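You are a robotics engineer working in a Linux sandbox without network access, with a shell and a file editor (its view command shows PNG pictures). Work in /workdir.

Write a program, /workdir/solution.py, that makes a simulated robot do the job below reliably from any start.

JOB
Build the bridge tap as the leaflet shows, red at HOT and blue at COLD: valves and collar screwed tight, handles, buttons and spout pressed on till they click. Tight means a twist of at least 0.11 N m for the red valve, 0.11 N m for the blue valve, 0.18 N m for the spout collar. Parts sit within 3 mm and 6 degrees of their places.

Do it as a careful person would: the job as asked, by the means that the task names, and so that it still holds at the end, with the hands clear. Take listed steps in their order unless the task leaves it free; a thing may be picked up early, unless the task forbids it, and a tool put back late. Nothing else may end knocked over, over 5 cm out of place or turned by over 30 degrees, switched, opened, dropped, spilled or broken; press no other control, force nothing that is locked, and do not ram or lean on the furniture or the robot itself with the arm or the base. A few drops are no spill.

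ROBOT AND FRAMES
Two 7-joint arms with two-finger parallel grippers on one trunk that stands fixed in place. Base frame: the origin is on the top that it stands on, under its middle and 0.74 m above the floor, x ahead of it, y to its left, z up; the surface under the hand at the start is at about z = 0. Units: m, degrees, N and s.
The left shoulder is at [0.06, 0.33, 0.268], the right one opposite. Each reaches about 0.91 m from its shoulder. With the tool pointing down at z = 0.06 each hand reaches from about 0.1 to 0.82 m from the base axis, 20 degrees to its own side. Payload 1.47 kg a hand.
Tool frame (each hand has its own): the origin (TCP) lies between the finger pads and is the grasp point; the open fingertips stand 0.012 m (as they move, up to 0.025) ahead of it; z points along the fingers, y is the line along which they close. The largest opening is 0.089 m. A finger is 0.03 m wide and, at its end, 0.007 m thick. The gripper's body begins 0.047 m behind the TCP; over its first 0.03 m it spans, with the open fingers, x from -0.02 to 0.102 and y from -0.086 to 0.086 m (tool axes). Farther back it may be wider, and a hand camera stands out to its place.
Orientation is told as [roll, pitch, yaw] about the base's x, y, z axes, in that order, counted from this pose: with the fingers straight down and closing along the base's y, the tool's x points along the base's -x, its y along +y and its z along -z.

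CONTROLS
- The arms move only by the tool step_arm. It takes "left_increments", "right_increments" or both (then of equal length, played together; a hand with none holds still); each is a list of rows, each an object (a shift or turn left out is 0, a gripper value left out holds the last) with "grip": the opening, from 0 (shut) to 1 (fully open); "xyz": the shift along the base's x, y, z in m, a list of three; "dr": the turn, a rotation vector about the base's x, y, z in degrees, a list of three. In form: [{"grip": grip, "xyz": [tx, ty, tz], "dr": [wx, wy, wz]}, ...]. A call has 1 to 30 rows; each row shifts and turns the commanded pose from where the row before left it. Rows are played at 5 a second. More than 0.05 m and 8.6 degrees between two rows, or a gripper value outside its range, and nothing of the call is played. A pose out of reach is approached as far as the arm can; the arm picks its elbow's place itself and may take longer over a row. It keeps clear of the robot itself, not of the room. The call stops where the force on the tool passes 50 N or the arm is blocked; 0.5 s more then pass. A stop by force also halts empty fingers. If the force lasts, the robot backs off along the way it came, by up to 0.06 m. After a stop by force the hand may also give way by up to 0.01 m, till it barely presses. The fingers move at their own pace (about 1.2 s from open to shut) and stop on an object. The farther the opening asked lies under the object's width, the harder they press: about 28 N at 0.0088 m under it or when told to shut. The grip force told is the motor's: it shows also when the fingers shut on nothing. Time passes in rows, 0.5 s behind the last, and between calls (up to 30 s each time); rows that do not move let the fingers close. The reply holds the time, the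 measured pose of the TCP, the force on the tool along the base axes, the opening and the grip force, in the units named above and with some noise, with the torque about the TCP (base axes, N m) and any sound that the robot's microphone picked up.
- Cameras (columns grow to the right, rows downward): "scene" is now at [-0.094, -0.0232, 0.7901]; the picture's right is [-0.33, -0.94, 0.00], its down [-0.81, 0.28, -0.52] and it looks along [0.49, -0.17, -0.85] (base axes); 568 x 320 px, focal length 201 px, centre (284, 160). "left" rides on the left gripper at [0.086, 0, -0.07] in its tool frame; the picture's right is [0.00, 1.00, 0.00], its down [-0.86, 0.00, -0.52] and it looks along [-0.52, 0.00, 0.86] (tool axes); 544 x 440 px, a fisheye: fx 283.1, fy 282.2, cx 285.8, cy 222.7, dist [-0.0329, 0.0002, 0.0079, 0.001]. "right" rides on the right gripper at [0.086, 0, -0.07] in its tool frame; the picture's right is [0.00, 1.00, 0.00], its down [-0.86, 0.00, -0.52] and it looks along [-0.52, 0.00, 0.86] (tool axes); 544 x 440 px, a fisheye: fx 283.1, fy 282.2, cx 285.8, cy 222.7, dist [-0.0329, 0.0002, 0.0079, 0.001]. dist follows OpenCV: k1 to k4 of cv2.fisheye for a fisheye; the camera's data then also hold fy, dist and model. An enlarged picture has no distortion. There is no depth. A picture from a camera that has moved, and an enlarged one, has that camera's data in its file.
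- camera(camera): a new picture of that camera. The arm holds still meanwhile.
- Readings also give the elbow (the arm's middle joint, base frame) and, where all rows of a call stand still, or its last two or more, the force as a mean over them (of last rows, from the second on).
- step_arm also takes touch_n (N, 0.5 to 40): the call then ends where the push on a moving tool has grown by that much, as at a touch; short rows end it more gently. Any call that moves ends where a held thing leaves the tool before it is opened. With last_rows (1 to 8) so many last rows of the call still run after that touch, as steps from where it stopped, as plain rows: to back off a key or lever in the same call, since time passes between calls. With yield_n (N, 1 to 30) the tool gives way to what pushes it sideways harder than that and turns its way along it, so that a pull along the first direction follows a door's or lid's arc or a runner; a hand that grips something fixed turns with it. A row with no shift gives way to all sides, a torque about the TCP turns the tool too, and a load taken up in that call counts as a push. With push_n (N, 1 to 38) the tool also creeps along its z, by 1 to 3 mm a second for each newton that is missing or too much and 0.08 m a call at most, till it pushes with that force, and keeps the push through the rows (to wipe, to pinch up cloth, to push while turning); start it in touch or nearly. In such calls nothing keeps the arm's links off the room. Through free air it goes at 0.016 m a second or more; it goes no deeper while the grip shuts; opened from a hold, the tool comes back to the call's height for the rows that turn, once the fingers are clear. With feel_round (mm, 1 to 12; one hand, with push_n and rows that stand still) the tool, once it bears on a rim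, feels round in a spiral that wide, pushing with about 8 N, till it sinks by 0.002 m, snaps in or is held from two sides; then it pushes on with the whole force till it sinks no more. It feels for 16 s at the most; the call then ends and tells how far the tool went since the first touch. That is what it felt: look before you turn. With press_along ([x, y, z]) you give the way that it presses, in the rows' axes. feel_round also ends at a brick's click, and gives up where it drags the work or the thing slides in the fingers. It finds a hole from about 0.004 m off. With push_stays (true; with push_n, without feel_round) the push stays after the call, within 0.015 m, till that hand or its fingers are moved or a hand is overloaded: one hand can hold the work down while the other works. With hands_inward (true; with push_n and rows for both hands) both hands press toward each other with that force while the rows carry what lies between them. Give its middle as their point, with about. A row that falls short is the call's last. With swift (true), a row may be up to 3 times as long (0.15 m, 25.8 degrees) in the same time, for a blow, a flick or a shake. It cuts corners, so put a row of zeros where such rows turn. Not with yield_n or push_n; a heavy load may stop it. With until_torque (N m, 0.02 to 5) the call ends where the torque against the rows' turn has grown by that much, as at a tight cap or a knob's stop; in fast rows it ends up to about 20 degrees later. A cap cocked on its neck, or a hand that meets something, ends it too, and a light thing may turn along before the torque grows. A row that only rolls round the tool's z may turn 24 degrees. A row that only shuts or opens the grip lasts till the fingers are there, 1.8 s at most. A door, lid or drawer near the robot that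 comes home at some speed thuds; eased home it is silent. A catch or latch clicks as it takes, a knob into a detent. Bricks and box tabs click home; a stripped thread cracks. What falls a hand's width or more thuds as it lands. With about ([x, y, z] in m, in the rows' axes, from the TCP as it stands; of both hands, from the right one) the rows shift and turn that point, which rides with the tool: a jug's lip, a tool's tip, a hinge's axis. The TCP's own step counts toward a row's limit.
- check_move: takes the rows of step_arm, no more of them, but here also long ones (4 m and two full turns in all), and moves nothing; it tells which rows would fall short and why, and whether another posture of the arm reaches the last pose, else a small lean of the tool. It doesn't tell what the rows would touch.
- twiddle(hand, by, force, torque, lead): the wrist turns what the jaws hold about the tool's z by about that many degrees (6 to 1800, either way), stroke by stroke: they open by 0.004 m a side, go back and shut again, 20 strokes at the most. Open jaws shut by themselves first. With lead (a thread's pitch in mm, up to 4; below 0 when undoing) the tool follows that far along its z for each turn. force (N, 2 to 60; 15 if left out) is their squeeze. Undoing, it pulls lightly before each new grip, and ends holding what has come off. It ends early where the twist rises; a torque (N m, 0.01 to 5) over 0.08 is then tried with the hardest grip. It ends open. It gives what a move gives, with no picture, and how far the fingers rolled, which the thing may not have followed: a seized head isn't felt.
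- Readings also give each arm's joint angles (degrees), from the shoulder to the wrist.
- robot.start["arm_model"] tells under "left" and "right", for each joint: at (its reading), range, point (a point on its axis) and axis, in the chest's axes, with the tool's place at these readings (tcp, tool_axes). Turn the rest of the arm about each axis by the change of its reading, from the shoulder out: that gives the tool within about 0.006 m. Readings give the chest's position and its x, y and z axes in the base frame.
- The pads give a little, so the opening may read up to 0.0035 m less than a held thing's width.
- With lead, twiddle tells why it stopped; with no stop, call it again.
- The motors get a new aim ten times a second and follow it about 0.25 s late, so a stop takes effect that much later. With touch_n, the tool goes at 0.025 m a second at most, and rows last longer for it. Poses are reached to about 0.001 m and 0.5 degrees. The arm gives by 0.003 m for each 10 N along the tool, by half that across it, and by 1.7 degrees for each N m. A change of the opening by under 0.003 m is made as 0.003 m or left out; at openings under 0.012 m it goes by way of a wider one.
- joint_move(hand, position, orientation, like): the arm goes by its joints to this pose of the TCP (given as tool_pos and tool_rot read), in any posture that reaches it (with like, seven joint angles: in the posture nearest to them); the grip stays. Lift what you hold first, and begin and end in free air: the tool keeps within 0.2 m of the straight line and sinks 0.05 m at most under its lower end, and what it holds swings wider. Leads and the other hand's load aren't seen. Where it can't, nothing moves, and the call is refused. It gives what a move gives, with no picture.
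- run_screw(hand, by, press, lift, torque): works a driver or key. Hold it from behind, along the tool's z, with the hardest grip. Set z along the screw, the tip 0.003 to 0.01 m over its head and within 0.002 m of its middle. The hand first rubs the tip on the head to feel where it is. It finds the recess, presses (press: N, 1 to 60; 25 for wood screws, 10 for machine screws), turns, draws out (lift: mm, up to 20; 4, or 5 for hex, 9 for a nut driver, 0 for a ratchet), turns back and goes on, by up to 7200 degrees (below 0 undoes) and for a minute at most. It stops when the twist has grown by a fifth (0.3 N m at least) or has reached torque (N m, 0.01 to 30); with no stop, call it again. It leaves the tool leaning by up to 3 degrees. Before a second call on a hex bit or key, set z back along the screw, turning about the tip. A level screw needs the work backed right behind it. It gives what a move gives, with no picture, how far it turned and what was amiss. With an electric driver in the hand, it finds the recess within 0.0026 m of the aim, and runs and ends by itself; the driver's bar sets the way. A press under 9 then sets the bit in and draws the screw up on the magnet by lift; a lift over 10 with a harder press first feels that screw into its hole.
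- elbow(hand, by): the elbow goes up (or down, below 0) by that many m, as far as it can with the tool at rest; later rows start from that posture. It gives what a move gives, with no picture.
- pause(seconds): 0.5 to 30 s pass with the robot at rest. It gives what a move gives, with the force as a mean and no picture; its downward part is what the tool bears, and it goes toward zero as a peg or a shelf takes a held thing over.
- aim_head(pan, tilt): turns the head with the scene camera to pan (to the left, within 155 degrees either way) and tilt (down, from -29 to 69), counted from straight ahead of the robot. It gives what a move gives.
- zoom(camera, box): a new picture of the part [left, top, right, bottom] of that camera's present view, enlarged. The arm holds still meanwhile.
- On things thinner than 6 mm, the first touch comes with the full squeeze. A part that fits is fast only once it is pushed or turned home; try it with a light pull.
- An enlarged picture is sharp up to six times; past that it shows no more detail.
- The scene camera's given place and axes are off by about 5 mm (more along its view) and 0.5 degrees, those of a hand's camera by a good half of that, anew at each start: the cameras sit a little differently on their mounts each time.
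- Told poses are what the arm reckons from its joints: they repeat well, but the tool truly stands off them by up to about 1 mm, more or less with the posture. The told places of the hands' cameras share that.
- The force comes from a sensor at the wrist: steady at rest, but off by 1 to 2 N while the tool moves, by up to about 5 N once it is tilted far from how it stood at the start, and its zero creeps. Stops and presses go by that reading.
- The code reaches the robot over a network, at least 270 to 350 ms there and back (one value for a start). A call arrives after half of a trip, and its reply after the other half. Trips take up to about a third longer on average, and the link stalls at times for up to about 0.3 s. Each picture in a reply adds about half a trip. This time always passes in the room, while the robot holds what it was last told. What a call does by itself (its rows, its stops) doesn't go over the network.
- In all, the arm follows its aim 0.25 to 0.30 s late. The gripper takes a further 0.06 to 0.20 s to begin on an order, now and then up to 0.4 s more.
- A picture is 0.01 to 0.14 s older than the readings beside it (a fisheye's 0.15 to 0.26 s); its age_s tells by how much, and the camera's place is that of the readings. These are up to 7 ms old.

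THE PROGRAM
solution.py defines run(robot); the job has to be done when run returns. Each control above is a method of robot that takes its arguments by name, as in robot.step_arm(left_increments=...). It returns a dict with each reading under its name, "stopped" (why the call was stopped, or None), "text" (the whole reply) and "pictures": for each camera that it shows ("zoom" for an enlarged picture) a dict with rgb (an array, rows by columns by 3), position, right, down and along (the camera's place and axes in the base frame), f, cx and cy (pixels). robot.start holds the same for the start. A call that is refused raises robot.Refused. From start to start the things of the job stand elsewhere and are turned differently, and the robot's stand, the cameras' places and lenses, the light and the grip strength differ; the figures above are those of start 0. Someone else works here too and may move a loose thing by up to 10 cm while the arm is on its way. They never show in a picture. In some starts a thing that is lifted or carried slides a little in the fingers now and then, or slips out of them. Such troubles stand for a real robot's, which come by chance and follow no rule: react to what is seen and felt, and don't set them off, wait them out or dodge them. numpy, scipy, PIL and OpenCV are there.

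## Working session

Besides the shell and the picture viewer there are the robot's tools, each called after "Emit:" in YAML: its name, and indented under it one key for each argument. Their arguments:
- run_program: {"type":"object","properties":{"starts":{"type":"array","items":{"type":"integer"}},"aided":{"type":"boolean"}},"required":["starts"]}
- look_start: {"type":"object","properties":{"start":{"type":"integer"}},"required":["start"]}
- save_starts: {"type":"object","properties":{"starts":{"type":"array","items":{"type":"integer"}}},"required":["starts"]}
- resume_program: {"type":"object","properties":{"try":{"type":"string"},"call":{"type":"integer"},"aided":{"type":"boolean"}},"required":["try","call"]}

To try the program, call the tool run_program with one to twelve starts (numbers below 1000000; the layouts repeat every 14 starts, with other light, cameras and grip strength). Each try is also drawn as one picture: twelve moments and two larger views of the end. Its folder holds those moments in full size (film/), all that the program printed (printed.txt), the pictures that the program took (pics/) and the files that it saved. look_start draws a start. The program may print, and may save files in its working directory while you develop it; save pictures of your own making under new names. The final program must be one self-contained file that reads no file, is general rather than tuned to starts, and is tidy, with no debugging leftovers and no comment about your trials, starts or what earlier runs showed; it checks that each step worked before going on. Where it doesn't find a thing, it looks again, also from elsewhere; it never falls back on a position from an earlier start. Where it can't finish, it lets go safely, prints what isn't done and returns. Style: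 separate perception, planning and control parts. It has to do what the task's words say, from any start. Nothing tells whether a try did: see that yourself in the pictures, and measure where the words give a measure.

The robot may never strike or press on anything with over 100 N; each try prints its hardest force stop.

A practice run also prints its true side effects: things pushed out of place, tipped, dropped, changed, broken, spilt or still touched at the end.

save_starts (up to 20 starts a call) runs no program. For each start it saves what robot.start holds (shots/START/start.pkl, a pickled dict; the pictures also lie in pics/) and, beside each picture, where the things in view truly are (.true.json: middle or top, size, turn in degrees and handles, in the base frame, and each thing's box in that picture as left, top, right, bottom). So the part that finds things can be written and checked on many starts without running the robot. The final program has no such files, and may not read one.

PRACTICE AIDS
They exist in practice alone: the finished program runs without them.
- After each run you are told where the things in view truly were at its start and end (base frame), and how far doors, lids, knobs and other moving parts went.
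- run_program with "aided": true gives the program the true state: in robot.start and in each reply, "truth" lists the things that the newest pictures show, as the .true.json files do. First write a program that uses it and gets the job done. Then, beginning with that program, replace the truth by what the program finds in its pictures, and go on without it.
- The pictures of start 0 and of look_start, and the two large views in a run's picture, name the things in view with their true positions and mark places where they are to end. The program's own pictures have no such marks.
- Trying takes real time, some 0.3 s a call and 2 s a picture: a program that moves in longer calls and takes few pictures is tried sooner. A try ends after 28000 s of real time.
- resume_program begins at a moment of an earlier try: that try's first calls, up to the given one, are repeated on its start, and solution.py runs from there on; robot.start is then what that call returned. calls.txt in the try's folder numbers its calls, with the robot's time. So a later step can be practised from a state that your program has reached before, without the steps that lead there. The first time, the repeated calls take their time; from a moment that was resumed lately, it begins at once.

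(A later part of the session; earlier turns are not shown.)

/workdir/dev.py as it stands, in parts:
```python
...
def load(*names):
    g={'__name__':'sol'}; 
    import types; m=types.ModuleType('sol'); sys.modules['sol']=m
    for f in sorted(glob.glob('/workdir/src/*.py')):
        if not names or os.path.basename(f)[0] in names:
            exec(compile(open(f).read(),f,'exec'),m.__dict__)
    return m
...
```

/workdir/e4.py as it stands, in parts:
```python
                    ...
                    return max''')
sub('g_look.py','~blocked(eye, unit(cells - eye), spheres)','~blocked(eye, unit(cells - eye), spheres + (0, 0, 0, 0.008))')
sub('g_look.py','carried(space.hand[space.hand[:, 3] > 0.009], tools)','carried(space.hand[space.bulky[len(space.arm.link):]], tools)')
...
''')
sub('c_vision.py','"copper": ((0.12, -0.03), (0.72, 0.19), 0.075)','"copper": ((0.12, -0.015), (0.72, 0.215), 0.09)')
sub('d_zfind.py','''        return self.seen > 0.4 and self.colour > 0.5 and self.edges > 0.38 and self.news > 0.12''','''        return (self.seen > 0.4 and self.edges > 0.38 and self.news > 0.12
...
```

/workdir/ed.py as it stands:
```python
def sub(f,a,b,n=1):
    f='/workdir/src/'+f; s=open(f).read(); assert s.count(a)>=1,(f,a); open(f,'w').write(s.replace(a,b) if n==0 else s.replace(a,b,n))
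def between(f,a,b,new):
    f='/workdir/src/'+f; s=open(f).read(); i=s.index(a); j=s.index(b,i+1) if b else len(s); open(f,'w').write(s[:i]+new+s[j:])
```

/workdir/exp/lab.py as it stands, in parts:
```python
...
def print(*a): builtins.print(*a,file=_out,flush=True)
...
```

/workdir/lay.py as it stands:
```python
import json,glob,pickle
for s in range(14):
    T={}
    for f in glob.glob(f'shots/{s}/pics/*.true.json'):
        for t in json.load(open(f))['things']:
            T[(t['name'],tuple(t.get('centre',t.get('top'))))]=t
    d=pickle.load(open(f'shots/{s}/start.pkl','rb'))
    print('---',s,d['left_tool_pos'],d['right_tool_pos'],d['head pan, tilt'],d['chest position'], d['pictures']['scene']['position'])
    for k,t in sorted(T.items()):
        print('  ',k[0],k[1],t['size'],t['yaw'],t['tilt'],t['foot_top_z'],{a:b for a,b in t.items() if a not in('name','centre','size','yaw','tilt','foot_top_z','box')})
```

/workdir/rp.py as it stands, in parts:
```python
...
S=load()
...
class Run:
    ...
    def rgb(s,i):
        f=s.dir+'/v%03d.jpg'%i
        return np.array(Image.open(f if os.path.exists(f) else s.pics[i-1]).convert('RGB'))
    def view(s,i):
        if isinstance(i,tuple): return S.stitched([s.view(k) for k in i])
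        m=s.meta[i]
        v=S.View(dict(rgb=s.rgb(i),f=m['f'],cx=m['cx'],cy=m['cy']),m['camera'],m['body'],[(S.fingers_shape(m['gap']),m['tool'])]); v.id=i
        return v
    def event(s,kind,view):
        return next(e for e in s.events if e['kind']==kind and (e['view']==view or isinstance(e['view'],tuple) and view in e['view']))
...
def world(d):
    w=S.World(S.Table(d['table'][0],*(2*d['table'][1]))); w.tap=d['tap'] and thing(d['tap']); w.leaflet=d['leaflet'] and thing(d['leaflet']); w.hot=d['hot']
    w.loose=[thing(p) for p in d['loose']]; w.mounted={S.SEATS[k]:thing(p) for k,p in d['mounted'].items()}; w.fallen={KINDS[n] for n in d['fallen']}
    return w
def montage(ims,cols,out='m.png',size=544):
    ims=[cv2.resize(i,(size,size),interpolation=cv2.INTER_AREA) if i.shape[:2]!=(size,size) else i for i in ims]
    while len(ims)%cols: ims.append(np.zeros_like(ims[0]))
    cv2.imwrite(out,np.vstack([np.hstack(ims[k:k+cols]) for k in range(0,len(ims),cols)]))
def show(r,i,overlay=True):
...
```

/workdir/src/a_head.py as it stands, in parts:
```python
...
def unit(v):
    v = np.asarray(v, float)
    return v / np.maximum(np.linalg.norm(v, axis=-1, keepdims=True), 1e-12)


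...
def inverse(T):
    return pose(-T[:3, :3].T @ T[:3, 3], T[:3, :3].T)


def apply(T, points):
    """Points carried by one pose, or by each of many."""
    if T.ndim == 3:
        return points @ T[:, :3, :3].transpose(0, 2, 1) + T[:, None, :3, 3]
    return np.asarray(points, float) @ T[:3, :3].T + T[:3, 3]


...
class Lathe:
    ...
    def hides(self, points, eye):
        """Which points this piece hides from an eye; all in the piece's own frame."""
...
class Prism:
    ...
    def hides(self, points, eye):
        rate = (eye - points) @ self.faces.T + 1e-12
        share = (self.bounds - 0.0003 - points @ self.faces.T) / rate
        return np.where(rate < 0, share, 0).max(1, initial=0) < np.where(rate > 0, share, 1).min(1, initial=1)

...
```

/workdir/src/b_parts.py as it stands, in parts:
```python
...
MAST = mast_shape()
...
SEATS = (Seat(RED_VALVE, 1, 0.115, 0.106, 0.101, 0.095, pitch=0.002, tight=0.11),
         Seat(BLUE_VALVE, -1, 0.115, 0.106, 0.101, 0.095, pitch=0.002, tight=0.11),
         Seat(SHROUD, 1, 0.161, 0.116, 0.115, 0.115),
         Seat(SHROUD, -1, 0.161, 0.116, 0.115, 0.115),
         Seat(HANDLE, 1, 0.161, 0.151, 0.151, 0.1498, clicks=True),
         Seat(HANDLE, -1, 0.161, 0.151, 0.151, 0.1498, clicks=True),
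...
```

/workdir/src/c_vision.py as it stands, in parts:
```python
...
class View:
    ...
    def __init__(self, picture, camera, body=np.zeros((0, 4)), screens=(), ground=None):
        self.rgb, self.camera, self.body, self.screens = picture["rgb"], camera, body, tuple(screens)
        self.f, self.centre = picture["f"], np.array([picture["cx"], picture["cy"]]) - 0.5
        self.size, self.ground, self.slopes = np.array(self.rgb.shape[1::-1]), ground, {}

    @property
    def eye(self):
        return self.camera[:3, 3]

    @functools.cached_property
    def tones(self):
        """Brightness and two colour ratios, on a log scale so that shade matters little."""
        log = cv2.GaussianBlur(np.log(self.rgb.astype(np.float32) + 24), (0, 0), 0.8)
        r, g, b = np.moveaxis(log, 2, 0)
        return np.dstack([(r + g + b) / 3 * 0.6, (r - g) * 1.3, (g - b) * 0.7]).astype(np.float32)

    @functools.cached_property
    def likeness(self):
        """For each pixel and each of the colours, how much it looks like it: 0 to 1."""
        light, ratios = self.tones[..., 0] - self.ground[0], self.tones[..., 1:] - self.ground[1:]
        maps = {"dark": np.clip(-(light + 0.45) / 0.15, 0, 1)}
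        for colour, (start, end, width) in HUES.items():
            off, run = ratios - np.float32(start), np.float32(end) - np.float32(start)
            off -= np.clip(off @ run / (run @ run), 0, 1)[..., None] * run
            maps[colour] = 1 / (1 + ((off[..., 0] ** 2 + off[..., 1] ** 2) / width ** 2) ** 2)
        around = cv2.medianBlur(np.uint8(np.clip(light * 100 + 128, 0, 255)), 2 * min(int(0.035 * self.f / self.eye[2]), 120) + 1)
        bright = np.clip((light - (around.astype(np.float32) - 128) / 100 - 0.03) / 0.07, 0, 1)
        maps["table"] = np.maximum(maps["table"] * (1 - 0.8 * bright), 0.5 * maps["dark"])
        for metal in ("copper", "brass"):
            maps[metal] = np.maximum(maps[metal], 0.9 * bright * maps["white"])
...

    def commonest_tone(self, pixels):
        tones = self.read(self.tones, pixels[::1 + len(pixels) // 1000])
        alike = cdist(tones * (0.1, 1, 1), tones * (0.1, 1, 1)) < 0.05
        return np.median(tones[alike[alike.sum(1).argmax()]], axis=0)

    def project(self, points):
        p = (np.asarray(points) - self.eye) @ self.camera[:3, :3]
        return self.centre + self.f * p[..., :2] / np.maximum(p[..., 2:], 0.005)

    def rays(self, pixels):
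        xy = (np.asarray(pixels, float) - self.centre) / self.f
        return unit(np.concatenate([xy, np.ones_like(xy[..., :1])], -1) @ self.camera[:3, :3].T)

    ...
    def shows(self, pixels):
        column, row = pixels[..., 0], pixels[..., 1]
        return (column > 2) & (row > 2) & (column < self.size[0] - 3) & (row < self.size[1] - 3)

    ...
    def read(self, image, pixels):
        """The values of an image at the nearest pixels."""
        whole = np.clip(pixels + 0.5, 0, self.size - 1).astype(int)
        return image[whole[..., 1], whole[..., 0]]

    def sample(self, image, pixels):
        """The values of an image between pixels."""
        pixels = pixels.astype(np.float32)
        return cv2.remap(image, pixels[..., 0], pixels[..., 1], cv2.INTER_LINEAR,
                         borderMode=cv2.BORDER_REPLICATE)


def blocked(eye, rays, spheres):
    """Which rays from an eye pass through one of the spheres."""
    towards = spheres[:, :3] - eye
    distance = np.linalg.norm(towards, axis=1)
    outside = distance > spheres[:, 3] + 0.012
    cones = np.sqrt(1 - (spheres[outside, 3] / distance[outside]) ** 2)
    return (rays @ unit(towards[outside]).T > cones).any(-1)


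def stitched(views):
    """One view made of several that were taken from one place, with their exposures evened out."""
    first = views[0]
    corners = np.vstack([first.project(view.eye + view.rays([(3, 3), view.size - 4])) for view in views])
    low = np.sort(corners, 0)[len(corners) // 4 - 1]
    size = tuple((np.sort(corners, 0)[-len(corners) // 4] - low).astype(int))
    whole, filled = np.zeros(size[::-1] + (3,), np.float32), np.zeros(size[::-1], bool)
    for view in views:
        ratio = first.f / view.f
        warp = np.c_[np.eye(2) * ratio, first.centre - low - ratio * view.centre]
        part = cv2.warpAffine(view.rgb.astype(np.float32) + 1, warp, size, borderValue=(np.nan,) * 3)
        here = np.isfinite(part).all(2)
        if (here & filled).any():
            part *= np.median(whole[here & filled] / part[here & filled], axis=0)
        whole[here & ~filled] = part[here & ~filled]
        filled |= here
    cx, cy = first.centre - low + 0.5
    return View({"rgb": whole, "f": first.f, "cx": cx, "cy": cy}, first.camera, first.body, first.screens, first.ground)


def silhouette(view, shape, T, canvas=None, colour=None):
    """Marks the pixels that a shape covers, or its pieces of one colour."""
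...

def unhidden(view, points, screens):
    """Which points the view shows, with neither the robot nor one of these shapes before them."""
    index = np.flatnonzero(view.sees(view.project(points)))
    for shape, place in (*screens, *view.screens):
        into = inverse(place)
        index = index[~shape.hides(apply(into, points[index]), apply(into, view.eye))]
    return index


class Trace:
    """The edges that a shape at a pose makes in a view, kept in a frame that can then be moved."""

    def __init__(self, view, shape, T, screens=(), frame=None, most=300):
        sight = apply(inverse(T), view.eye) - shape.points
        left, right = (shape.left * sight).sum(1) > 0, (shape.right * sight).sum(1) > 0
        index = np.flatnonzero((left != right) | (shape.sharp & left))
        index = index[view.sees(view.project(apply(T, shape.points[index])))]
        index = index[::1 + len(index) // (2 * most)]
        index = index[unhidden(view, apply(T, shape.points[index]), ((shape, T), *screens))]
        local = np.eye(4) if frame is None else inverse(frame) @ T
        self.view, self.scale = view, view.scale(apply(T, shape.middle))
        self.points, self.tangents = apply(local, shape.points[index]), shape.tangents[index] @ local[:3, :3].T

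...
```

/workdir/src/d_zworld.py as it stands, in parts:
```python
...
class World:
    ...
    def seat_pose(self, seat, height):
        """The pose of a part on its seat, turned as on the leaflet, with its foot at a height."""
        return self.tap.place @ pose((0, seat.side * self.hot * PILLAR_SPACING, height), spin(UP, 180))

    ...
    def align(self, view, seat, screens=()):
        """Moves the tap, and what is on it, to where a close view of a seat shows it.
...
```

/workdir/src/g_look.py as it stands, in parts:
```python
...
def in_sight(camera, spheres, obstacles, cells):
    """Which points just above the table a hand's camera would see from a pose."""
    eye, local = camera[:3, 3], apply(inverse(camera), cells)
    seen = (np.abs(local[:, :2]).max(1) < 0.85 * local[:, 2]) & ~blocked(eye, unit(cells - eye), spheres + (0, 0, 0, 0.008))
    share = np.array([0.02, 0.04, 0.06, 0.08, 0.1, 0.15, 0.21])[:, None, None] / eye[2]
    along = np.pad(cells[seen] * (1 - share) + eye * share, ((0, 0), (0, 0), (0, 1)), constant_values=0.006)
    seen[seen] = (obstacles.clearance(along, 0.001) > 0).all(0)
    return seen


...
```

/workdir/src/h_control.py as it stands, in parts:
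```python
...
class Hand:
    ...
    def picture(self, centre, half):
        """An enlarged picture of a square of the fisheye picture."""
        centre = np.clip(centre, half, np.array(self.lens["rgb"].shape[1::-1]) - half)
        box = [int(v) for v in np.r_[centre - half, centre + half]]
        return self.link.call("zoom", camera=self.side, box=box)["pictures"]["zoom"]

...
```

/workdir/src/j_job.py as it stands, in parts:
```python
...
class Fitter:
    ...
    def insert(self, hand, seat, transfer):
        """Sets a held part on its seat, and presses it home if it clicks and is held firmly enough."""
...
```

```bash
cd /workdir; export OMP_NUM_THREADS=1 OPENBLAS_NUM_THREADS=1; python3 rp.py 024_start1 63 64 71 76 79 80 -p; cp m.png m1.png; python3 rp.py 024_start1 53 -p; cp m.png m2.png; python3 - <<'E'
import json
d=json.load(open('/workdir/shots/1/pics/000_scene.true.json')) if False else None
E
python3 lay.py 2>/dev/null | head -30 | cut -c1-250
```

```text
--- 0 [0.3153, -0.0556, 0.3779] [0.4348, -0.4909, 0.351] [-19.3, 58.7] [0.0001, 0.0, 0.268] [-0.094  -0.0232  0.7901]
   blue index button (0.303, -0.062, 0.008) [0.019, 0.019, 0.016] 56.0 0 [0.0, 0.016] {}
   blue valve (0.138, -0.073, 0.012) [0.028, 0.024, 0.066] -141.0 90 [0.0, 0.024] {}
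   cross handle (0.067, -0.176, 0.011) [0.059, 0.059, 0.022] -37.0 0 [0.0, 0.022] {}
   cross handle (0.125, 0.043, 0.011) [0.059, 0.059, 0.022] -45.0 0 [0.0, 0.022] {}
   leaflet (0.534, -0.062, 0.133) [0.42, 0.193, 0.265] -47.0 0 [0.0, 0.265] {}
   nylon bush (0.271, -0.341, 0.013) [0.03, 0.03, 0.025] -16.0 0 [0.0, 0.025] {}
   red index button (0.294, -0.117, 0.008) [0.019, 0.019, 0.016] -53.0 0 [0.0, 0.016] {}
   red valve (0.173, -0.208, 0.012) [0.028, 0.024, 0.066] -105.0 90 [0.0, 0.024] {}
   spout block (0.703, -0.41, 0.02) [0.07, 0.12, 0.04] 45.0 0 [0.0, 0.04] {}
   spout collar (0.413, -0.165, 0.013) [0.042, 0.042, 0.025] -97.0 0 [0.0, 0.025] {}
   swan neck spout (0.719, -0.425, 0.092) [0.027, 0.126, 0.168] 45.0 2 [0.006, 0.179] {}
   valve block (0.141, -0.141, 0.01) [0.11, 0.05, 0.02] -45.0 0 [0.0, 0.02] {}
   valve shroud (0.315, -0.503, 0.016) [0.037, 0.037, 0.031] 49.0 0 [0.0, 0.031] {}
   valve shroud (0.413, -0.673, 0.016) [0.037, 0.037, 0.031] -138.0 0 [0.0, 0.031] {}
--- 1 [0.3792, 0.0987, 0.3313] [0.3583, -0.2927, 0.3161] [-7.1, 63.1] [-0.0001, -0.0001, 0.268] [-0.0959 -0.008   0.7849]
   blue index button (0.291, 0.095, 0.008) [0.019, 0.019, 0.016] -177.0 0 [0.0, 0.016] {}
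   blue valve (0.115, 0.192, 0.012) [0.028, 0.024, 0.066] -179.0 90 [0.0, 0.024] {}
   cross handle (0.226, 0.371, 0.011) [0.059, 0.059, 0.022] -83.0 0 [0.0, 0.022] {}
   cross handle (0.379, 0.111, 0.011) [0.059, 0.059, 0.022] 74.0 0 [0.0, 0.022] {}
   leaflet (0.573, 0.011, 0.133) [0.42, 0.193, 0.265] -81.0 0 [0.0, 0.265] {}
   nylon bush (0.535, -0.325, 0.013) [0.03, 0.03, 0.025] 41.0 0 [0.0, 0.025] {}
   red index button (0.299, 0.042, 0.008) [0.019, 0.019, 0.016] -1.0 0 [0.0, 0.016] {}
   red valve (0.113, 0.092, 0.012) [0.028, 0.024, 0.066] -107.0 90 [0.0, 0.024] {}
   spout block (0.231, -0.453, 0.02) [0.07, 0.12, 0.04] -35.0 0 [0.0, 0.04] {}
   spout collar (0.305, -0.199, 0.013) [0.042, 0.042, 0.025] 147.0 0 [0.0, 0.025] {}
   swan neck spout (0.219, -0.471, 0.092) [0.027, 0.126, 0.168] -35.0 2 [0.006, 0.179] {}
   valve block (0.2, 0.2, 0.01) [0.11, 0.05, 0.02] -90.0 0 [0.0, 0.02] {}
   valve shroud (0.108, -0.185, 0.016) [0.037, 0.037, 0.031] 39.0 0 [0.0, 0.031] {}
   valve shroud (0.371, -0.097, 0.016) [0.037, 0.037, 0.031] 42.0 0 [0.0, 0.031] {}
```

View /workdir/m1.png

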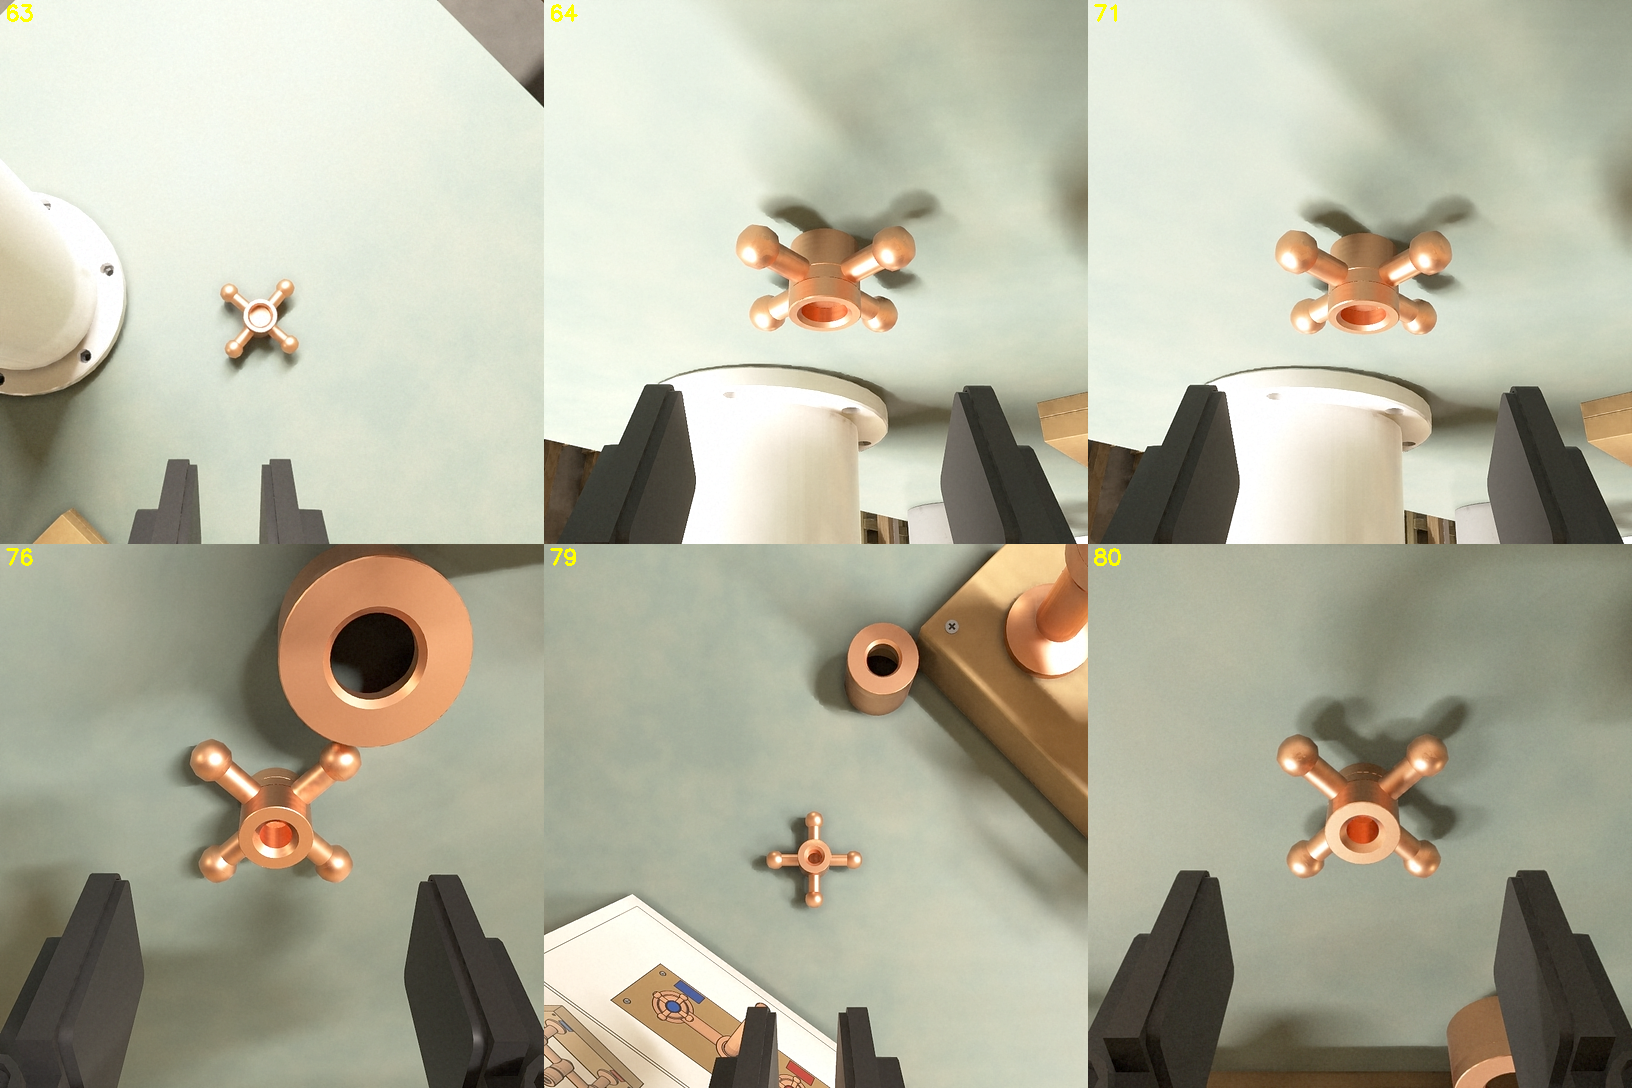

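```bash
cd /workdir; cat src/d_table.py src/d_zfind.py; cat dev.py | head -40; cat ed.py mk.sh
```

```text
def longest_gain(values):
    """The first and last index of the run of values with the greatest sum."""
    sums = np.r_[0, np.cumsum(values)]
    last = int((sums - np.minimum.accumulate(sums)).argmax())
    return int(sums[:last + 1].argmin()), max(last - 1, 0)


def find_table(view, feet):
    """The table top: the rectangle that has the colour seen around the robot's mast, and that its feet stand on."""
    axis = np.arange(-1.5, 1.5, 0.01)
    grid = np.stack(np.meshgrid(axis, axis, [0.0], indexing="ij"), -1)[:, :, 0]
    near = view.project(grid[np.hypot(grid[..., 0] - 0.15, grid[..., 1]) < 0.3])
    tone = view.commonest_tone(near[view.sees(near)])
    alike = np.linalg.norm((view.tones - tone) * (0.1, 1, 1), axis=2) < 0.085
    evidence = np.where(view.blind, 0, np.where(alike, 1, -0.7)).astype(np.float32)

    def best_at(yaw):
        pixels = view.project(grid @ spin(UP, yaw).T)
        cells = view.sample(evidence, pixels) * view.shows(pixels) - 0.02
        y0, y1 = 120, 180
        for _ in range(3):
            x0, x1 = longest_gain(cells[:, y0:y1 + 1].sum(1))
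            y0, y1 = longest_gain(cells[x0:x1 + 1].sum(0))
        return cells[x0:x1 + 1, y0:y1 + 1].sum(), yaw, axis[[x0, y0]], axis[[x1, y1]]

    yaw = max((best_at(yaw) for yaw in range(-45, 45, 3)), key=lambda found: found[0])[1]
    _, yaw, low, high = max((best_at(yaw + d / 2) for d in range(-5, 6)), key=lambda found: found[0])
    if (high - low).min() < 0.3:
        raise Trouble("the table was not found")
    feet = (feet @ spin(UP, yaw))[:, :2]
    low, high = np.minimum(low, feet.min(0) - 0.1), np.maximum(high, feet.max(0) + 0.1)
    centre, (depth, width) = spin(UP, yaw) @ np.r_[(low + high) / 2, 0], high - low + 0.01
    if depth > width:
        yaw, depth, width = yaw + 90, width, depth
    return Table(pose(centre, spin(UP, yaw if level(yaw) @ centre > 0 else yaw + 180)), depth, width)


def grown(mask, pixels):
    return cv2.dilate(mask, np.ones((2 * int(pixels + 0.5) + 1,) * 2, np.uint8)) > 0


class Evidence:
    """What a view shows of each colour that neither the table nor the things known so far account for."""

    def __init__(self, view, table, things=()):
        self.view, self.things, self.explained = view, [], view.likeness[..., 0].copy()
        top = Shape([Prism(rectangle(*np.outer(table.half - 0.015, (-1, 1)).ravel() / MM), -1, 0)], 1)
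        self.open = ~view.blind & (silhouette(view, top, table.place) > 0)
        self.open[[0, -1]] = self.open[:, [0, -1]] = False
        for shape, place in view.screens:
            self.open &= ~grown(silhouette(view, shape, place), 0.001 * view.scale(place[:3, 3]))
        self.gains = (view.likeness - self.explained[..., None]) * self.open[..., None]
        for thing in things:
            self.add(thing)

    def add(self, thing):
        """Accounts for a thing. Others may stand before its wooden parts, or be hidden behind it."""
        view, shape = self.view, thing.kind.shape
        for colour in shape.colours:
            mask = silhouette(view, shape, thing.place, colour=colour)
            at = np.nonzero(grown(mask, (0.0015 + 0.015 * shape.radius) * view.scale(thing.middle)) & self.open)
            likeness = view.likeness[at]
            own = np.sqrt(likeness[:, COLOURS.index(colour)]) if colour == "wood" else 1
            self.explained[at] = np.maximum(self.explained[at], own)
            self.gains[at] = np.maximum(likeness - self.explained[at][:, None], 0)
        self.things.append(thing)

    def gain(self, points, colours, shifts=np.zeros(3)):
        """How much better these colours would explain the picture at these points, moved by each of the shifts."""
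        view = self.view
        lens = view.camera[:3, :3] @ np.array([[view.f, 0, 0], [0, view.f, 0], [*(view.centre + 0.5), 1]])
        a, b = np.float32((points - view.eye) @ lens), np.float32(shifts @ lens)[..., None, :]
        depth = np.maximum(a[..., 2] + b[..., 2], 0.005)
        column, row = (np.clip((a[..., k] + b[..., k]) / depth, 0, view.size[k] - 1).astype(np.int32) for k in (0, 1))
        return self.gains.ravel()[(row * view.size[0] + column) * len(COLOURS) + colours]

    def near(self, points, kind):
        """Which points appear close to unexplained pixels of a kind's main colour."""
        view, colour = self.view, np.bincount(kind.shape.skin[2]).argmax()
        step = 1 + int(0.0015 * view.f / view.eye[2])
        blur = 1 + int(kind.shape.radius * view.f / view.eye[2] / step)
        news = cv2.blur(np.maximum(self.gains[::step, ::step, colour], 0), (blur, blur))
        pixels = view.project(points)
        return view.shows(pixels) & (view.read(news, np.minimum(pixels / step, np.array(news.shape[::-1]) - 1)) > 0.08)


def floor_under(points, kind, upright, things):
    """The height at which a thing of a kind would rest at each of these points."""
    floor = np.zeros(len(points))
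    for thing in things:
        top = thing.kind.shape.pieces[0]
        if top.colour == "wood" and kind.holds:
            over = top.holds(apply(inverse(thing.place), points * (1, 1, 0) + UP * top.high / 2), 0)
            floor[over] = thing.kind.hole[2] if upright and kind.bed is thing.kind else top.high
    return floor


def settled(shape, T, floor):
    """A pose moved up or down till the shape rests at a height."""
    return raised(T, floor - (shape.cloud @ T[2, :3]).min() - T[2, 3])


def shown(view, shape, T, stride):
    """The surface samples of a shape that face a view, their colours, and the areas that they present to it."""
    points, normals, colours, area = shape.skin
    points, eye = points[::stride], apply(inverse(T), view.eye)
    nearness = np.linalg.norm(eye - shape.middle) / np.linalg.norm(eye - points, axis=1)
    areas = (unit(eye - points) * normals[::stride]).sum(1) * nearness ** 2 * area * stride
    index = np.flatnonzero(areas > 0)
    index = index[~shape.hides(points[index], eye)]
    return points[index], colours[::stride][index], areas[index]


def spacing_of(kind):
    """How closely the table is searched for a kind of thing."""
    return float(np.clip(kind.shape.radius / 12, 0.004, 0.02))


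def sharpened(evidences, thing):
    """A thing slid and turned a little, to where it explains most."""
    shape, T = thing.kind.shape, thing.place
    pivot, swings = pose(shape.middle), (0, -1, 1, -2, 2) if abs(T[2, 2]) < 0.7 or thing.kind.period else (0,)
    steps = np.array(list(itertools.product(range(-2, 3), range(-2, 3), [0], [0], [0], swings)), float)
    steps[:, 5] *= 1.5 / shape.radius
    for size in (0.7, 0.35, 0.18):
        poses, gains = nudged(T @ pivot, steps * size * spacing_of(thing.kind)) @ inverse(pivot), 0
        for evidence in evidences:
            points, colours, areas = shown(evidence.view, shape, T, 1)
            gains = gains + evidence.gain(apply(poses, points), colours) @ areas
        T = poses[gains.argmax()]
    return Thing(thing.kind, T)


def holes_for(kind, things):
    """The places where a thing of a kind can stand in one of these things."""
    holes = [apply(thing.place @ turned(UP, turn), thing.kind.hole)
             for thing in things if thing.kind is kind.bed for turn in (0, 180)]
    return np.reshape(holes, (-1, 3))


def sightings(evidences, kind, rests, table, bases):
    """Rough poses at which a thing of a kind would explain much, each with the area that it would."""
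    points, normals, colours, area = kind.shape.skin
    spacing, found = spacing_of(kind), []
    grid = table.cells(spacing)
    for tilt, roll in rests:
        rest = spin((0, 1, 0), tilt) @ spin(UP, roll)
        rest = settled(kind.shape, pose(-rest @ kind.shape.middle * (tilt != 0), rest), 0)
        cells = grid + UP * floor_under(grid, kind, False, bases)[:, None]
        if kind.bed and tilt == 0:
            cells = np.vstack([holes_for(kind, bases), cells[:0 if kind is SPOUT else None]])
        middles = cells + UP * apply(rest, kind.shape.middle)[2]
        cells = cells[np.any([evidence.near(middles, kind) for evidence in evidences], axis=0)]
        period, turn = 360 if tilt % 180 else kind.period, np.degrees(1.3 * spacing / kind.shape.radius) + 5
        poses = [turned(UP, yaw) @ rest for yaw in np.linspace(0, period, max(1, round(period / turn)), endpoint=False)]
        some = np.flatnonzero(normals @ rest[2, :3] > -0.4)[::9]
        gains, whole = np.zeros((2, len(poses), len(cells)))
        for evidence in evidences:
            sight = np.float32(unit(evidence.view.eye - cells) * area * 9)
            for k, T in enumerate(poses):
                facing = np.maximum(sight @ np.float32(T[:3, :3] @ normals[some].T), 0)
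                gains[k] += (evidence.gain(apply(T, points[some]), colours[some], cells) * facing).sum(1)
                whole[k] = np.maximum(whole[k], facing.sum(1))
        gains[gains < (0.1 if usual(Thing(kind, rest)) else 0.3) * whole] = 0
        for _ in range(8):
            if gains.max(initial=0) > 0:
                k, cell = np.unravel_index(gains.argmax(), gains.shape)
                found.append((gains[k, cell], Thing(kind, shifted(poses[k], cells[cell]))))
                gains[:, np.linalg.norm(cells - cells[cell], axis=1) < min(0.6 * kind.shape.radius, 0.05)] = 0
    return sorted(found, key=lambda sighting: -sighting[0])


def resting(thing, T, floor):
    """The place function for a thing that rests at a height and may slide, turn and rock."""
    kind, axis = thing.kind, T[:3, 2]
    lying = abs(axis[2]) < 0.7
    turns = [UP * np.degrees(0.003 / kind.shape.radius)] if lying or kind.period else []
    if lying and kind is not SPOUT:
        turns += [unit(np.cross(UP, axis)) * 4] + [axis * 15] * (kind.period > 0)
    elif kind.bed and not lying:
        turns += [(1.5, 0, 0), (0, 1.5, 0)]
    place, count = freed(T, np.eye(3)[:2] * 0.003, turns, kind.shape.middle)
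    return (lambda numbers: settled(kind.shape, place(numbers), floor)), count


def refined(views, thing, others, slacks=()):
    """A thing moved from a rough pose to where its edges are in the views, after a search as wide as each slack."""
    shape, T, screens = thing.kind.shape, thing.place, [other.screen for other in others]
    floor = floor_under(T[None, :3, 3], thing.kind, T[2, 2] > 0.7, others)[0]
    for slack in slacks:
        offsets = np.linspace(-slack, slack, 11)
        steps = np.array(list(itertools.product(offsets, offsets, [0], [0], [0], offsets / shape.radius)))
        T = best_supported([Trace(view, shape, T, screens, most=100) for view in views], nudged(T, steps), slack / 8)
    for reaches in ((0.004, 0.003, 0.002), (0.002, 0.0012, 0.0008)):
        traces = [Trace(view, shape, T, screens, most=150) for view in views]
        T = fit(traces, *resting(thing, T, floor), reaches)[0]
    return Thing(thing.kind, T)


def propped(thing, others):
    """Whether a thing can stay as it is: the spout stands only in a hole of its block."""
    misses = np.linalg.norm(holes_for(thing.kind, others) - thing.place[:3, 3], axis=1)
    return thing.kind is not SPOUT or thing.place[2, 2] < 0.7 or misses.min(initial=1) < 0.01


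@dataclass
class Rating:
    """How a view bears out a thing.

    seen is the share of it in sight, colour and edges tell how well these agree, clear is the share
    of its surroundings that is accounted for, and news the share of it that nothing else explains.
    """
    seen: float = 0.0
    colour: float = 0.0
    edges: float = 0.0
    clear: float = 0.0
    news: float = 0.0
    area: float = 0.0

    @property
    def good(self):
        return (self.seen > 0.4 and self.edges > 0.38 and self.news > 0.12
                and (self.colour > 0.5 or self.colour > 0.35 and self.edges > 0.55))

    @property
    def sure(self):
        return self.good and self.seen > 0.85 and self.clear > 0.75 and self.edges > 0.45

    @property
    def merit(self):
        return self.news * self.area * self.edges ** 2 * self.clear


def rate(evidence, thing):
    view, screens = evidence.view, [other.screen for other in evidence.things]
    points, colours, areas = shown(view, *thing.screen, 3)
    index, trace = unhidden(view, apply(thing.place, points), screens), Trace(view, *thing.screen, screens, most=150)
    if len(index) == 0 or len(trace) < 10:
        return Rating()
    points, colours, weights = apply(thing.place, points[index]), colours[index], areas[index]
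    likeness = view.read(view.likeness, view.project(points))[np.arange(len(index)), colours]
    rim, normals = trace.drawn(thing.place)
    halo = np.vstack([rim + normals * side * 0.003 * trace.scale for side in (-1, 1)])
    mask = silhouette(view, *thing.screen)
    inside = [view.read(mask, halo + off * 0.002 * trace.scale) for off in np.vstack([np.eye(2), -np.eye(2)])]
    halo = halo[~np.any(inside, axis=0) & view.read(evidence.open, halo)]
    return Rating(weights.sum() / areas.sum(), weights @ likeness / weights.sum(),
                  trace.support(thing.place, 0.0006).mean(),
                  np.mean(view.read(evidence.explained, halo) > 0.25) if len(halo) else 1.0,
                  weights @ evidence.gain(points, colours) / weights.sum(), weights.sum())


def usual(thing):
    """Whether a thing rests as it was set out, and not as it may after a fall."""
    return thing.place[2, 2] > 0.7 or not thing.kind.falls


def winners(evidence, guesses):
    """Lets rough guesses compete for the unexplained pixels; gives those that hold."""
    queue, won = [(0.8 * gain, thing, None) for gain, thing in guesses], []
    while queue:
        _, thing, rivals = queue.pop(max(range(len(queue)), key=lambda k: queue[k][0]))
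        if rivals is None:
            points, colours, areas = shown(evidence.view, *thing.screen, 7)
            if evidence.gain(apply(thing.place, points), colours) @ areas <= 0.1 * areas.sum():
                continue
            thing = refined([evidence.view], sharpened([evidence], thing), evidence.things)
        rating = rate(evidence, thing) if propped(thing, evidence.things) else Rating()
        if rating.good and rivals == len(won):
            thing.trust = rating.sure + rating.seen * rating.edges * rating.clear
            evidence.add(thing)
            won.append(thing)
        elif rating.good:
            queue.append((rating.merit * (1 if usual(thing) else 0.7), thing, len(won)))
    return won


def with_labels(views, tap):
    """The tap turned so that its labels are on its -x side, and the sign of y on the side marked HOT."""
    spots = np.stack(np.meshgrid(np.linspace(-0.046, -0.032, 6), np.linspace(-0.018, 0.018, 12), 0.03), -1).reshape(-1, 3)
    readings = []
    for T, hot in itertools.product((tap.place, tap.place @ turned(UP, 180)), (1, -1)):
        score = 0.0
        for view, (side, colour) in itertools.product(views, ((hot, "red"), (-hot, "blue"))):
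            points = apply(T, spots + (0, 0.09 * side, 0))
            pixels = view.project(points[unhidden(view, points, [tap.screen])])
            score += view.read(view.likeness, pixels)[:, COLOURS.index(colour)].sum() / len(spots)
        readings.append((score, T, hot))
    second, best = sorted(readings, key=lambda reading: reading[0])[-2:]
    return (Thing(TAP, best[1]), best[2]) if best[0] > 0.25 + 2 * second[0] else (None, 0)
import glob,pickle,numpy as np,cv2,sys,os
def load(*names):
    g={'__name__':'sol'}; 
    import types; m=types.ModuleType('sol'); sys.modules['sol']=m
    for f in sorted(glob.glob('/workdir/src/*.py')):
        if not names or os.path.basename(f)[0] in names:
            exec(compile(open(f).read(),f,'exec'),m.__dict__)
    return m
def told(p):
    T=np.eye(4);R=np.column_stack([p['right'],p['down'],p['along']]);u,_,v=np.linalg.svd(R);T[:3,:3]=u@v;T[:3,3]=p['position'];return T
from scipy.spatial.transform import Rotation as Rot
def tool(st,h):
    T=np.eye(4);T[:3,:3]=Rot.from_euler('xyz',st[h+'_tool_rot'],degrees=True).as_matrix()@np.diag([-1.,1,-1]);T[:3,3]=st[h+'_tool_pos'];return T
def draw(S,view,items,screens=(),gamma=1,scale=1,col=(0,255,0),im=None):
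    if im is None:
        im=(255*np.clip(view.rgb[...,::-1]/255.,0,1)**gamma).astype(np.uint8).copy()
        if scale!=1: im=cv2.resize(im,None,fx=scale,fy=scale,interpolation=cv2.INTER_CUBIC)
    for it in items:
        px=it if isinstance(it,np.ndarray) else S.Trace(view,it[0],it[1],screens,most=1500).pixels(it[1])
        for u in px: cv2.circle(im,tuple((((u+0.5)*scale-0.5)*16).astype(int)),8,col,-1,cv2.LINE_AA,4)
    return im
def sub(f,a,b,n=1):
    f='/workdir/src/'+f; s=open(f).read(); assert s.count(a)>=1,(f,a); open(f,'w').write(s.replace(a,b) if n==0 else s.replace(a,b,n))
def between(f,a,b,new):
    f='/workdir/src/'+f; s=open(f).read(); i=s.index(a); j=s.index(b,i+1) if b else len(s); open(f,'w').write(s[:i]+new+s[j:])
#!/bin/bash
cd /workdir; cat src/*.py "$@" > solution.py; python3 -m pyflakes solution.py 2>/dev/null | grep -v "redefinition of unused '_'"; python3 -c "compile(open('solution.py').read(),'s','exec')"
```

```bash
cd /workdir; export OMP_NUM_THREADS=1 OPENBLAS_NUM_THREADS=1; cp -r src src_ctx6; grep -n "\.sees(\|blocked(\|\.blind" src/*.py; cat > /tmp/e.py <<'E'
import sys; sys.path.insert(0,'/workdir')
from ed import *
between('c_vision.py','    @functools.cached_property\n    def blind','    def commonest_tone','''    @functools.cached_property
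    def blind(self):
        """Where the robot's arms and its mast are in the picture."""
        pixels = np.stack(np.meshgrid(*(np.arange(1.5, n, 4) for n in self.size)), -1)
        mask = blocked(self.eye, self.eye + 3 * self.rays(pixels), self.body + (0, 0, 0, 0.003)).astype(np.uint8)
        mask = cv2.resize(mask, tuple(self.size), interpolation=cv2.INTER_NEAREST)
        return silhouette(self, MAST, np.eye(4), mask) > 0

    def sees(self, pixels):
        """Which pixels are in the picture and not on the robot."""
        return self.shows(pixels) & ~self.read(self.blind, pixels)

''')
between('c_vision.py','def blocked(','def stitched','''def blocked(eye, points, spheres):
    """Which points one of the spheres hides from an eye."""
    spheres = spheres[np.linalg.norm(spheres[:, :3] - eye, axis=1) > spheres[:, 3] + 0.012]
    towards, radii = np.float32(spheres[:, :3] - eye), np.float32(spheres[:, 3])
    along = np.float32(unit(points - eye)) @ towards.T
    along = np.clip(along, 0, np.float32(np.linalg.norm(points - eye, axis=-1, keepdims=True))), along
    return ((towards ** 2).sum(1) + along[0] * (along[0] - 2 * along[1]) < radii ** 2).any(-1)


''')
between('c_vision.py','def unhidden(','class Trace','''def unhidden(view, points, screens):
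    """Which points the view shows, with neither the robot nor one of these shapes before them."""
    index = np.flatnonzero(view.shows(view.project(points)))
    index = index[~blocked(view.eye, points[index], view.body)]
    for shape, place in (*screens, *view.screens, (MAST, np.eye(4))):
        into = inverse(place)
        index = index[~shape.hides(apply(into, points[index]), apply(into, view.eye))]
    return index


''')
sub('c_vision.py','index = index[view.sees(view.project(apply(T, shape.points[index])))]','index = index[view.shows(view.project(apply(T, shape.points[index])))]')
sub('g_look.py','blocked(eye, unit(cells - eye), spheres','blocked(eye, cells, spheres')
E
python3 /tmp/e.py; grep -n "finger_trace" -A10 src/c_vision.py | head -14
```

```text
src/c_vision.py:65:        mask = blocked(self.eye, self.rays(pixels), self.body + (0, 0, 0, 0.003)).astype(np.uint8)
src/c_vision.py:71:        return self.shows(pixels) & ~self.read(self.blind, pixels)
src/c_vision.py:111:def blocked(eye, rays, spheres):
src/c_vision.py:157:    index = np.flatnonzero(view.sees(view.project(points)))
src/c_vision.py:171:        index = index[view.sees(view.project(apply(T, shape.points[index])))]
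src/c_vision.py:258:    view.blind = np.zeros(view.rgb.shape[:2], bool)
src/d_table.py:13:    tone = view.commonest_tone(near[view.sees(near)])
src/d_table.py:15:    evidence = np.where(view.blind, 0, np.where(alike, 1, -0.7)).astype(np.float32)
src/d_zfind.py:11:        self.open = ~view.blind & (silhouette(view, top, table.place) > 0)
src/d_zworld.py:81:        cells = cells[view.sees(view.project(cells))]
src/g_look.py:8:    seen = (np.abs(local[:, :2]).max(1) < 0.85 * local[:, 2]) & ~blocked(eye, unit(cells - eye), spheres + (0, 0, 0, 0.008))
256:def finger_trace(picture, mount, gap):
257-    """The outline of the fingertips against what is behind them, in the tool frame."""
258-    view, shape = View(picture, mount), fingers_shape(gap)
259-    view.blind = np.zeros(view.rgb.shape[:2], bool)
260-    trace = Trace(view, shape, np.eye(4), most=600)
261-    pixels, normals = trace.drawn(np.eye(4))
262-    covered = view.read(silhouette(view, shape, np.eye(4)), pixels[:, None] + normals[:, None] * [[-2.5], [2.5]])
263-    return trace.keep((covered[:, 0] != covered[:, 1]) & (trace.points[:, 2] > fingertip(gap) - 0.024))
264-
265-
266-def true_mount(mount, shots):
--
268:    traces, axes = [finger_trace(picture, mount, gap) for picture, gap in shots], mount[:3, :3].T
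269-    shifts = np.array(list(itertools.product(range(-8, 9), range(-8, 9), range(-18, 19, 2)))) * MM @ axes
```

```bash
cd /workdir; export OMP_NUM_THREADS=1 OPENBLAS_NUM_THREADS=1; cat > /tmp/e.py <<'E'
import sys; sys.path.insert(0,'/workdir')
from ed import *
between('c_vision.py','def blocked(','def stitched','''def blocked(eye, points, spheres):
    """Which points one of the spheres hides from an eye."""
    spheres = spheres[np.linalg.norm(spheres[:, :3] - eye, axis=1) > spheres[:, 3] + 0.012]
    towards, radii, sight = np.float32(spheres[:, :3] - eye), np.float32(spheres[:, 3]), np.float32(points - eye)
    along = np.float32(unit(sight)) @ towards.T
    nearest = np.clip(along, 0, np.linalg.norm(sight, axis=-1, keepdims=True))
    return ((towards ** 2).sum(1) + nearest * (nearest - 2 * along) < radii ** 2).any(-1)


''')
sub('c_vision.py','''    for shape, place in (*screens, *view.screens, (MAST, np.eye(4))):''','''    for shape, place in (*screens, *view.screens, *view.mast):''')
sub('c_vision.py','''        self.size, self.ground, self.slopes = np.array(self.rgb.shape[1::-1]), ground, {}
''','''        self.size, self.ground, self.slopes = np.array(self.rgb.shape[1::-1]), ground, {}
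        self.mast = [(MAST, np.eye(4))] if len(body) else []
''')
sub('c_vision.py','''    view.blind = np.zeros(view.rgb.shape[:2], bool)
''','')
E
python3 /tmp/e.py
cat > t26.py <<'E'
# fit cone under pillar
from rp import *
import itertools
cases=[('024_start1',22),('024_start1',34),('024_start4',24),('024_start2',22),('024_start2',29),('024_start4',58),('024_start5',26),('024_start4',39),('024_start2',63)]
ims=[]
for name,i in cases:
    r=Run(name); v=r.view(i); e=r.event('align',i); w=world(e['world']); seat=S.SEATS[e['seat']]
    sc=[(seat.kind.shape,p) for p in e['screens']]
    rise,share=w.align(v,seat,sc)
    print(name,i,np.round(w.seat_pose(seat,0)[:2,3]*1000,1),round(share,2))
    P=w.seat_pose(seat,0)
    # silhouette radius as function of z
    out=[]
    d=v.eye-P[:3,3]; side=S.unit(np.cross(S.UP,d))
    for z in np.arange(70,90,2.):
        best=[]
        for sg in(-1,1):
            rs=np.arange(11,22,0.1); D=np.hypot(*d[:2])
            pts=np.array([P[:3,3]+S.UP*z/1000+sg*side*r_/1000*np.sqrt(1-(r_/1000/D)**2)+S.unit(d*(1,1,0))*(r_/1000)**2/D for r_ in rs])
            px=v.project(pts)
            if not v.shows(px).all(): best.append(None); continue
            t=v.sample(v.tones,px[None])[0]; g=np.linalg.norm(t[2:]-t[:-2],axis=1); best.append(round(rs[1+g.argmax()],1))
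        out.append((z,best))
    print('   ',[(int(z),b) for z,b in out if any(b)])
    ims.append(show(r,i))
montage(ims,3)
E
python3 t26.py
```

```text
024_start1 22 [230.4  39. ] 0.47
    [(78, [np.float64(14.7), np.float64(14.8)]), (80, [np.float64(16.5), np.float64(18.0)]), (82, [np.float64(18.2), np.float64(18.7)]), (84, [np.float64(19.9), np.float64(20.4)]), (86, [np.float64(20.0), np.float64(20.7)]), (88, [np.float64(20.0), np.float64(21.2)])]
024_start1 34 [ 229.3 -140.5] 0.39
    [(80, [np.float64(13.7), np.float64(20.8)]), (82, [np.float64(21.8), np.float64(19.7)]), (84, [np.float64(19.6), np.float64(20.1)]), (86, [np.float64(18.2), np.float64(21.2)]), (88, [np.float64(20.1), np.float64(20.7)])]
024_start4 24 [230.2  38.7] 0.37
    [(78, [np.float64(14.1), np.float64(17.0)]), (80, [np.float64(15.9), np.float64(18.6)]), (82, [np.float64(17.6), np.float64(20.4)]), (84, [np.float64(18.3), np.float64(21.7)]), (86, [np.float64(18.4), np.float64(21.7)]), (88, [np.float64(19.0), np.float64(21.7)])]
024_start2 22 [ 227.4 -161.5] 0.34
    [(80, [np.float64(14.2), np.float64(17.8)]), (82, [np.float64(16.0), np.float64(19.5)]), (84, [np.float64(17.7), np.float64(21.2)]), (86, [np.float64(18.9), np.float64(21.8)]), (88, [np.float64(18.8), np.float64(21.8)])]
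024_start2 29 [ 228.4 -159.5] 0.28
    [(80, [np.float64(16.8), np.float64(15.2)]), (82, [np.float64(18.7), np.float64(16.9)]), (84, [np.float64(20.1), np.float64(18.6)]), (86, [np.float64(21.0), np.float64(19.4)]), (88, [np.float64(21.0), np.float64(19.4)])]
024_start4 58 [ 230.4 -139.2] 0.91
    [(76, [np.float64(14.2), np.float64(14.3)]), (78, [np.float64(16.1), np.float64(11.3)]), (80, [np.float64(17.7), np.float64(14.9)]), (82, [np.float64(19.4), np.float64(11.5)]), (84, [np.float64(19.9), np.float64(16.0)]), (86, [np.float64(19.9), np.float64(13.2)]), (88, [np.float64(19.9), np.float64(21.1)])]
024_start5 26 [ 224.2 -246.5] 0.47
    [(78, [np.float64(16.5), np.float64(16.0)]), (80, [np.float64(18.2), np.float64(18.9)]), (82, [np.float64(19.9), np.float64(13.7)]), (84, [np.float64(21.4), np.float64(13.6)]), (86, [np.float64(21.5), np.float64(12.2)]), (88, [np.float64(21.4), np.float64(12.5)])]
024_start4 39 [226.6  39.8] 0.47
    [(78, [np.float64(15.1), np.float64(15.6)]), (80, [np.float64(17.0), np.float64(17.3)]), (82, [np.float64(18.7), np.float64(19.0)]), (84, [np.float64(15.4), np.float64(20.6)]), (86, [np.float64(13.9), np.float64(20.8)]), (88, [np.float64(13.4), np.float64(20.8)])]
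024_start2 63 [ 230.2 -339.8] 0.34
    [(80, [np.float64(14.2), np.float64(16.9)]), (82, [np.float64(16.1), np.float64(18.6)]), (84, [np.float64(17.7), np.float64(20.3)]), (86, [np.float64(18.5), np.float64(19.1)]), (88, [np.float64(18.5), np.float64(17.4)])]
```

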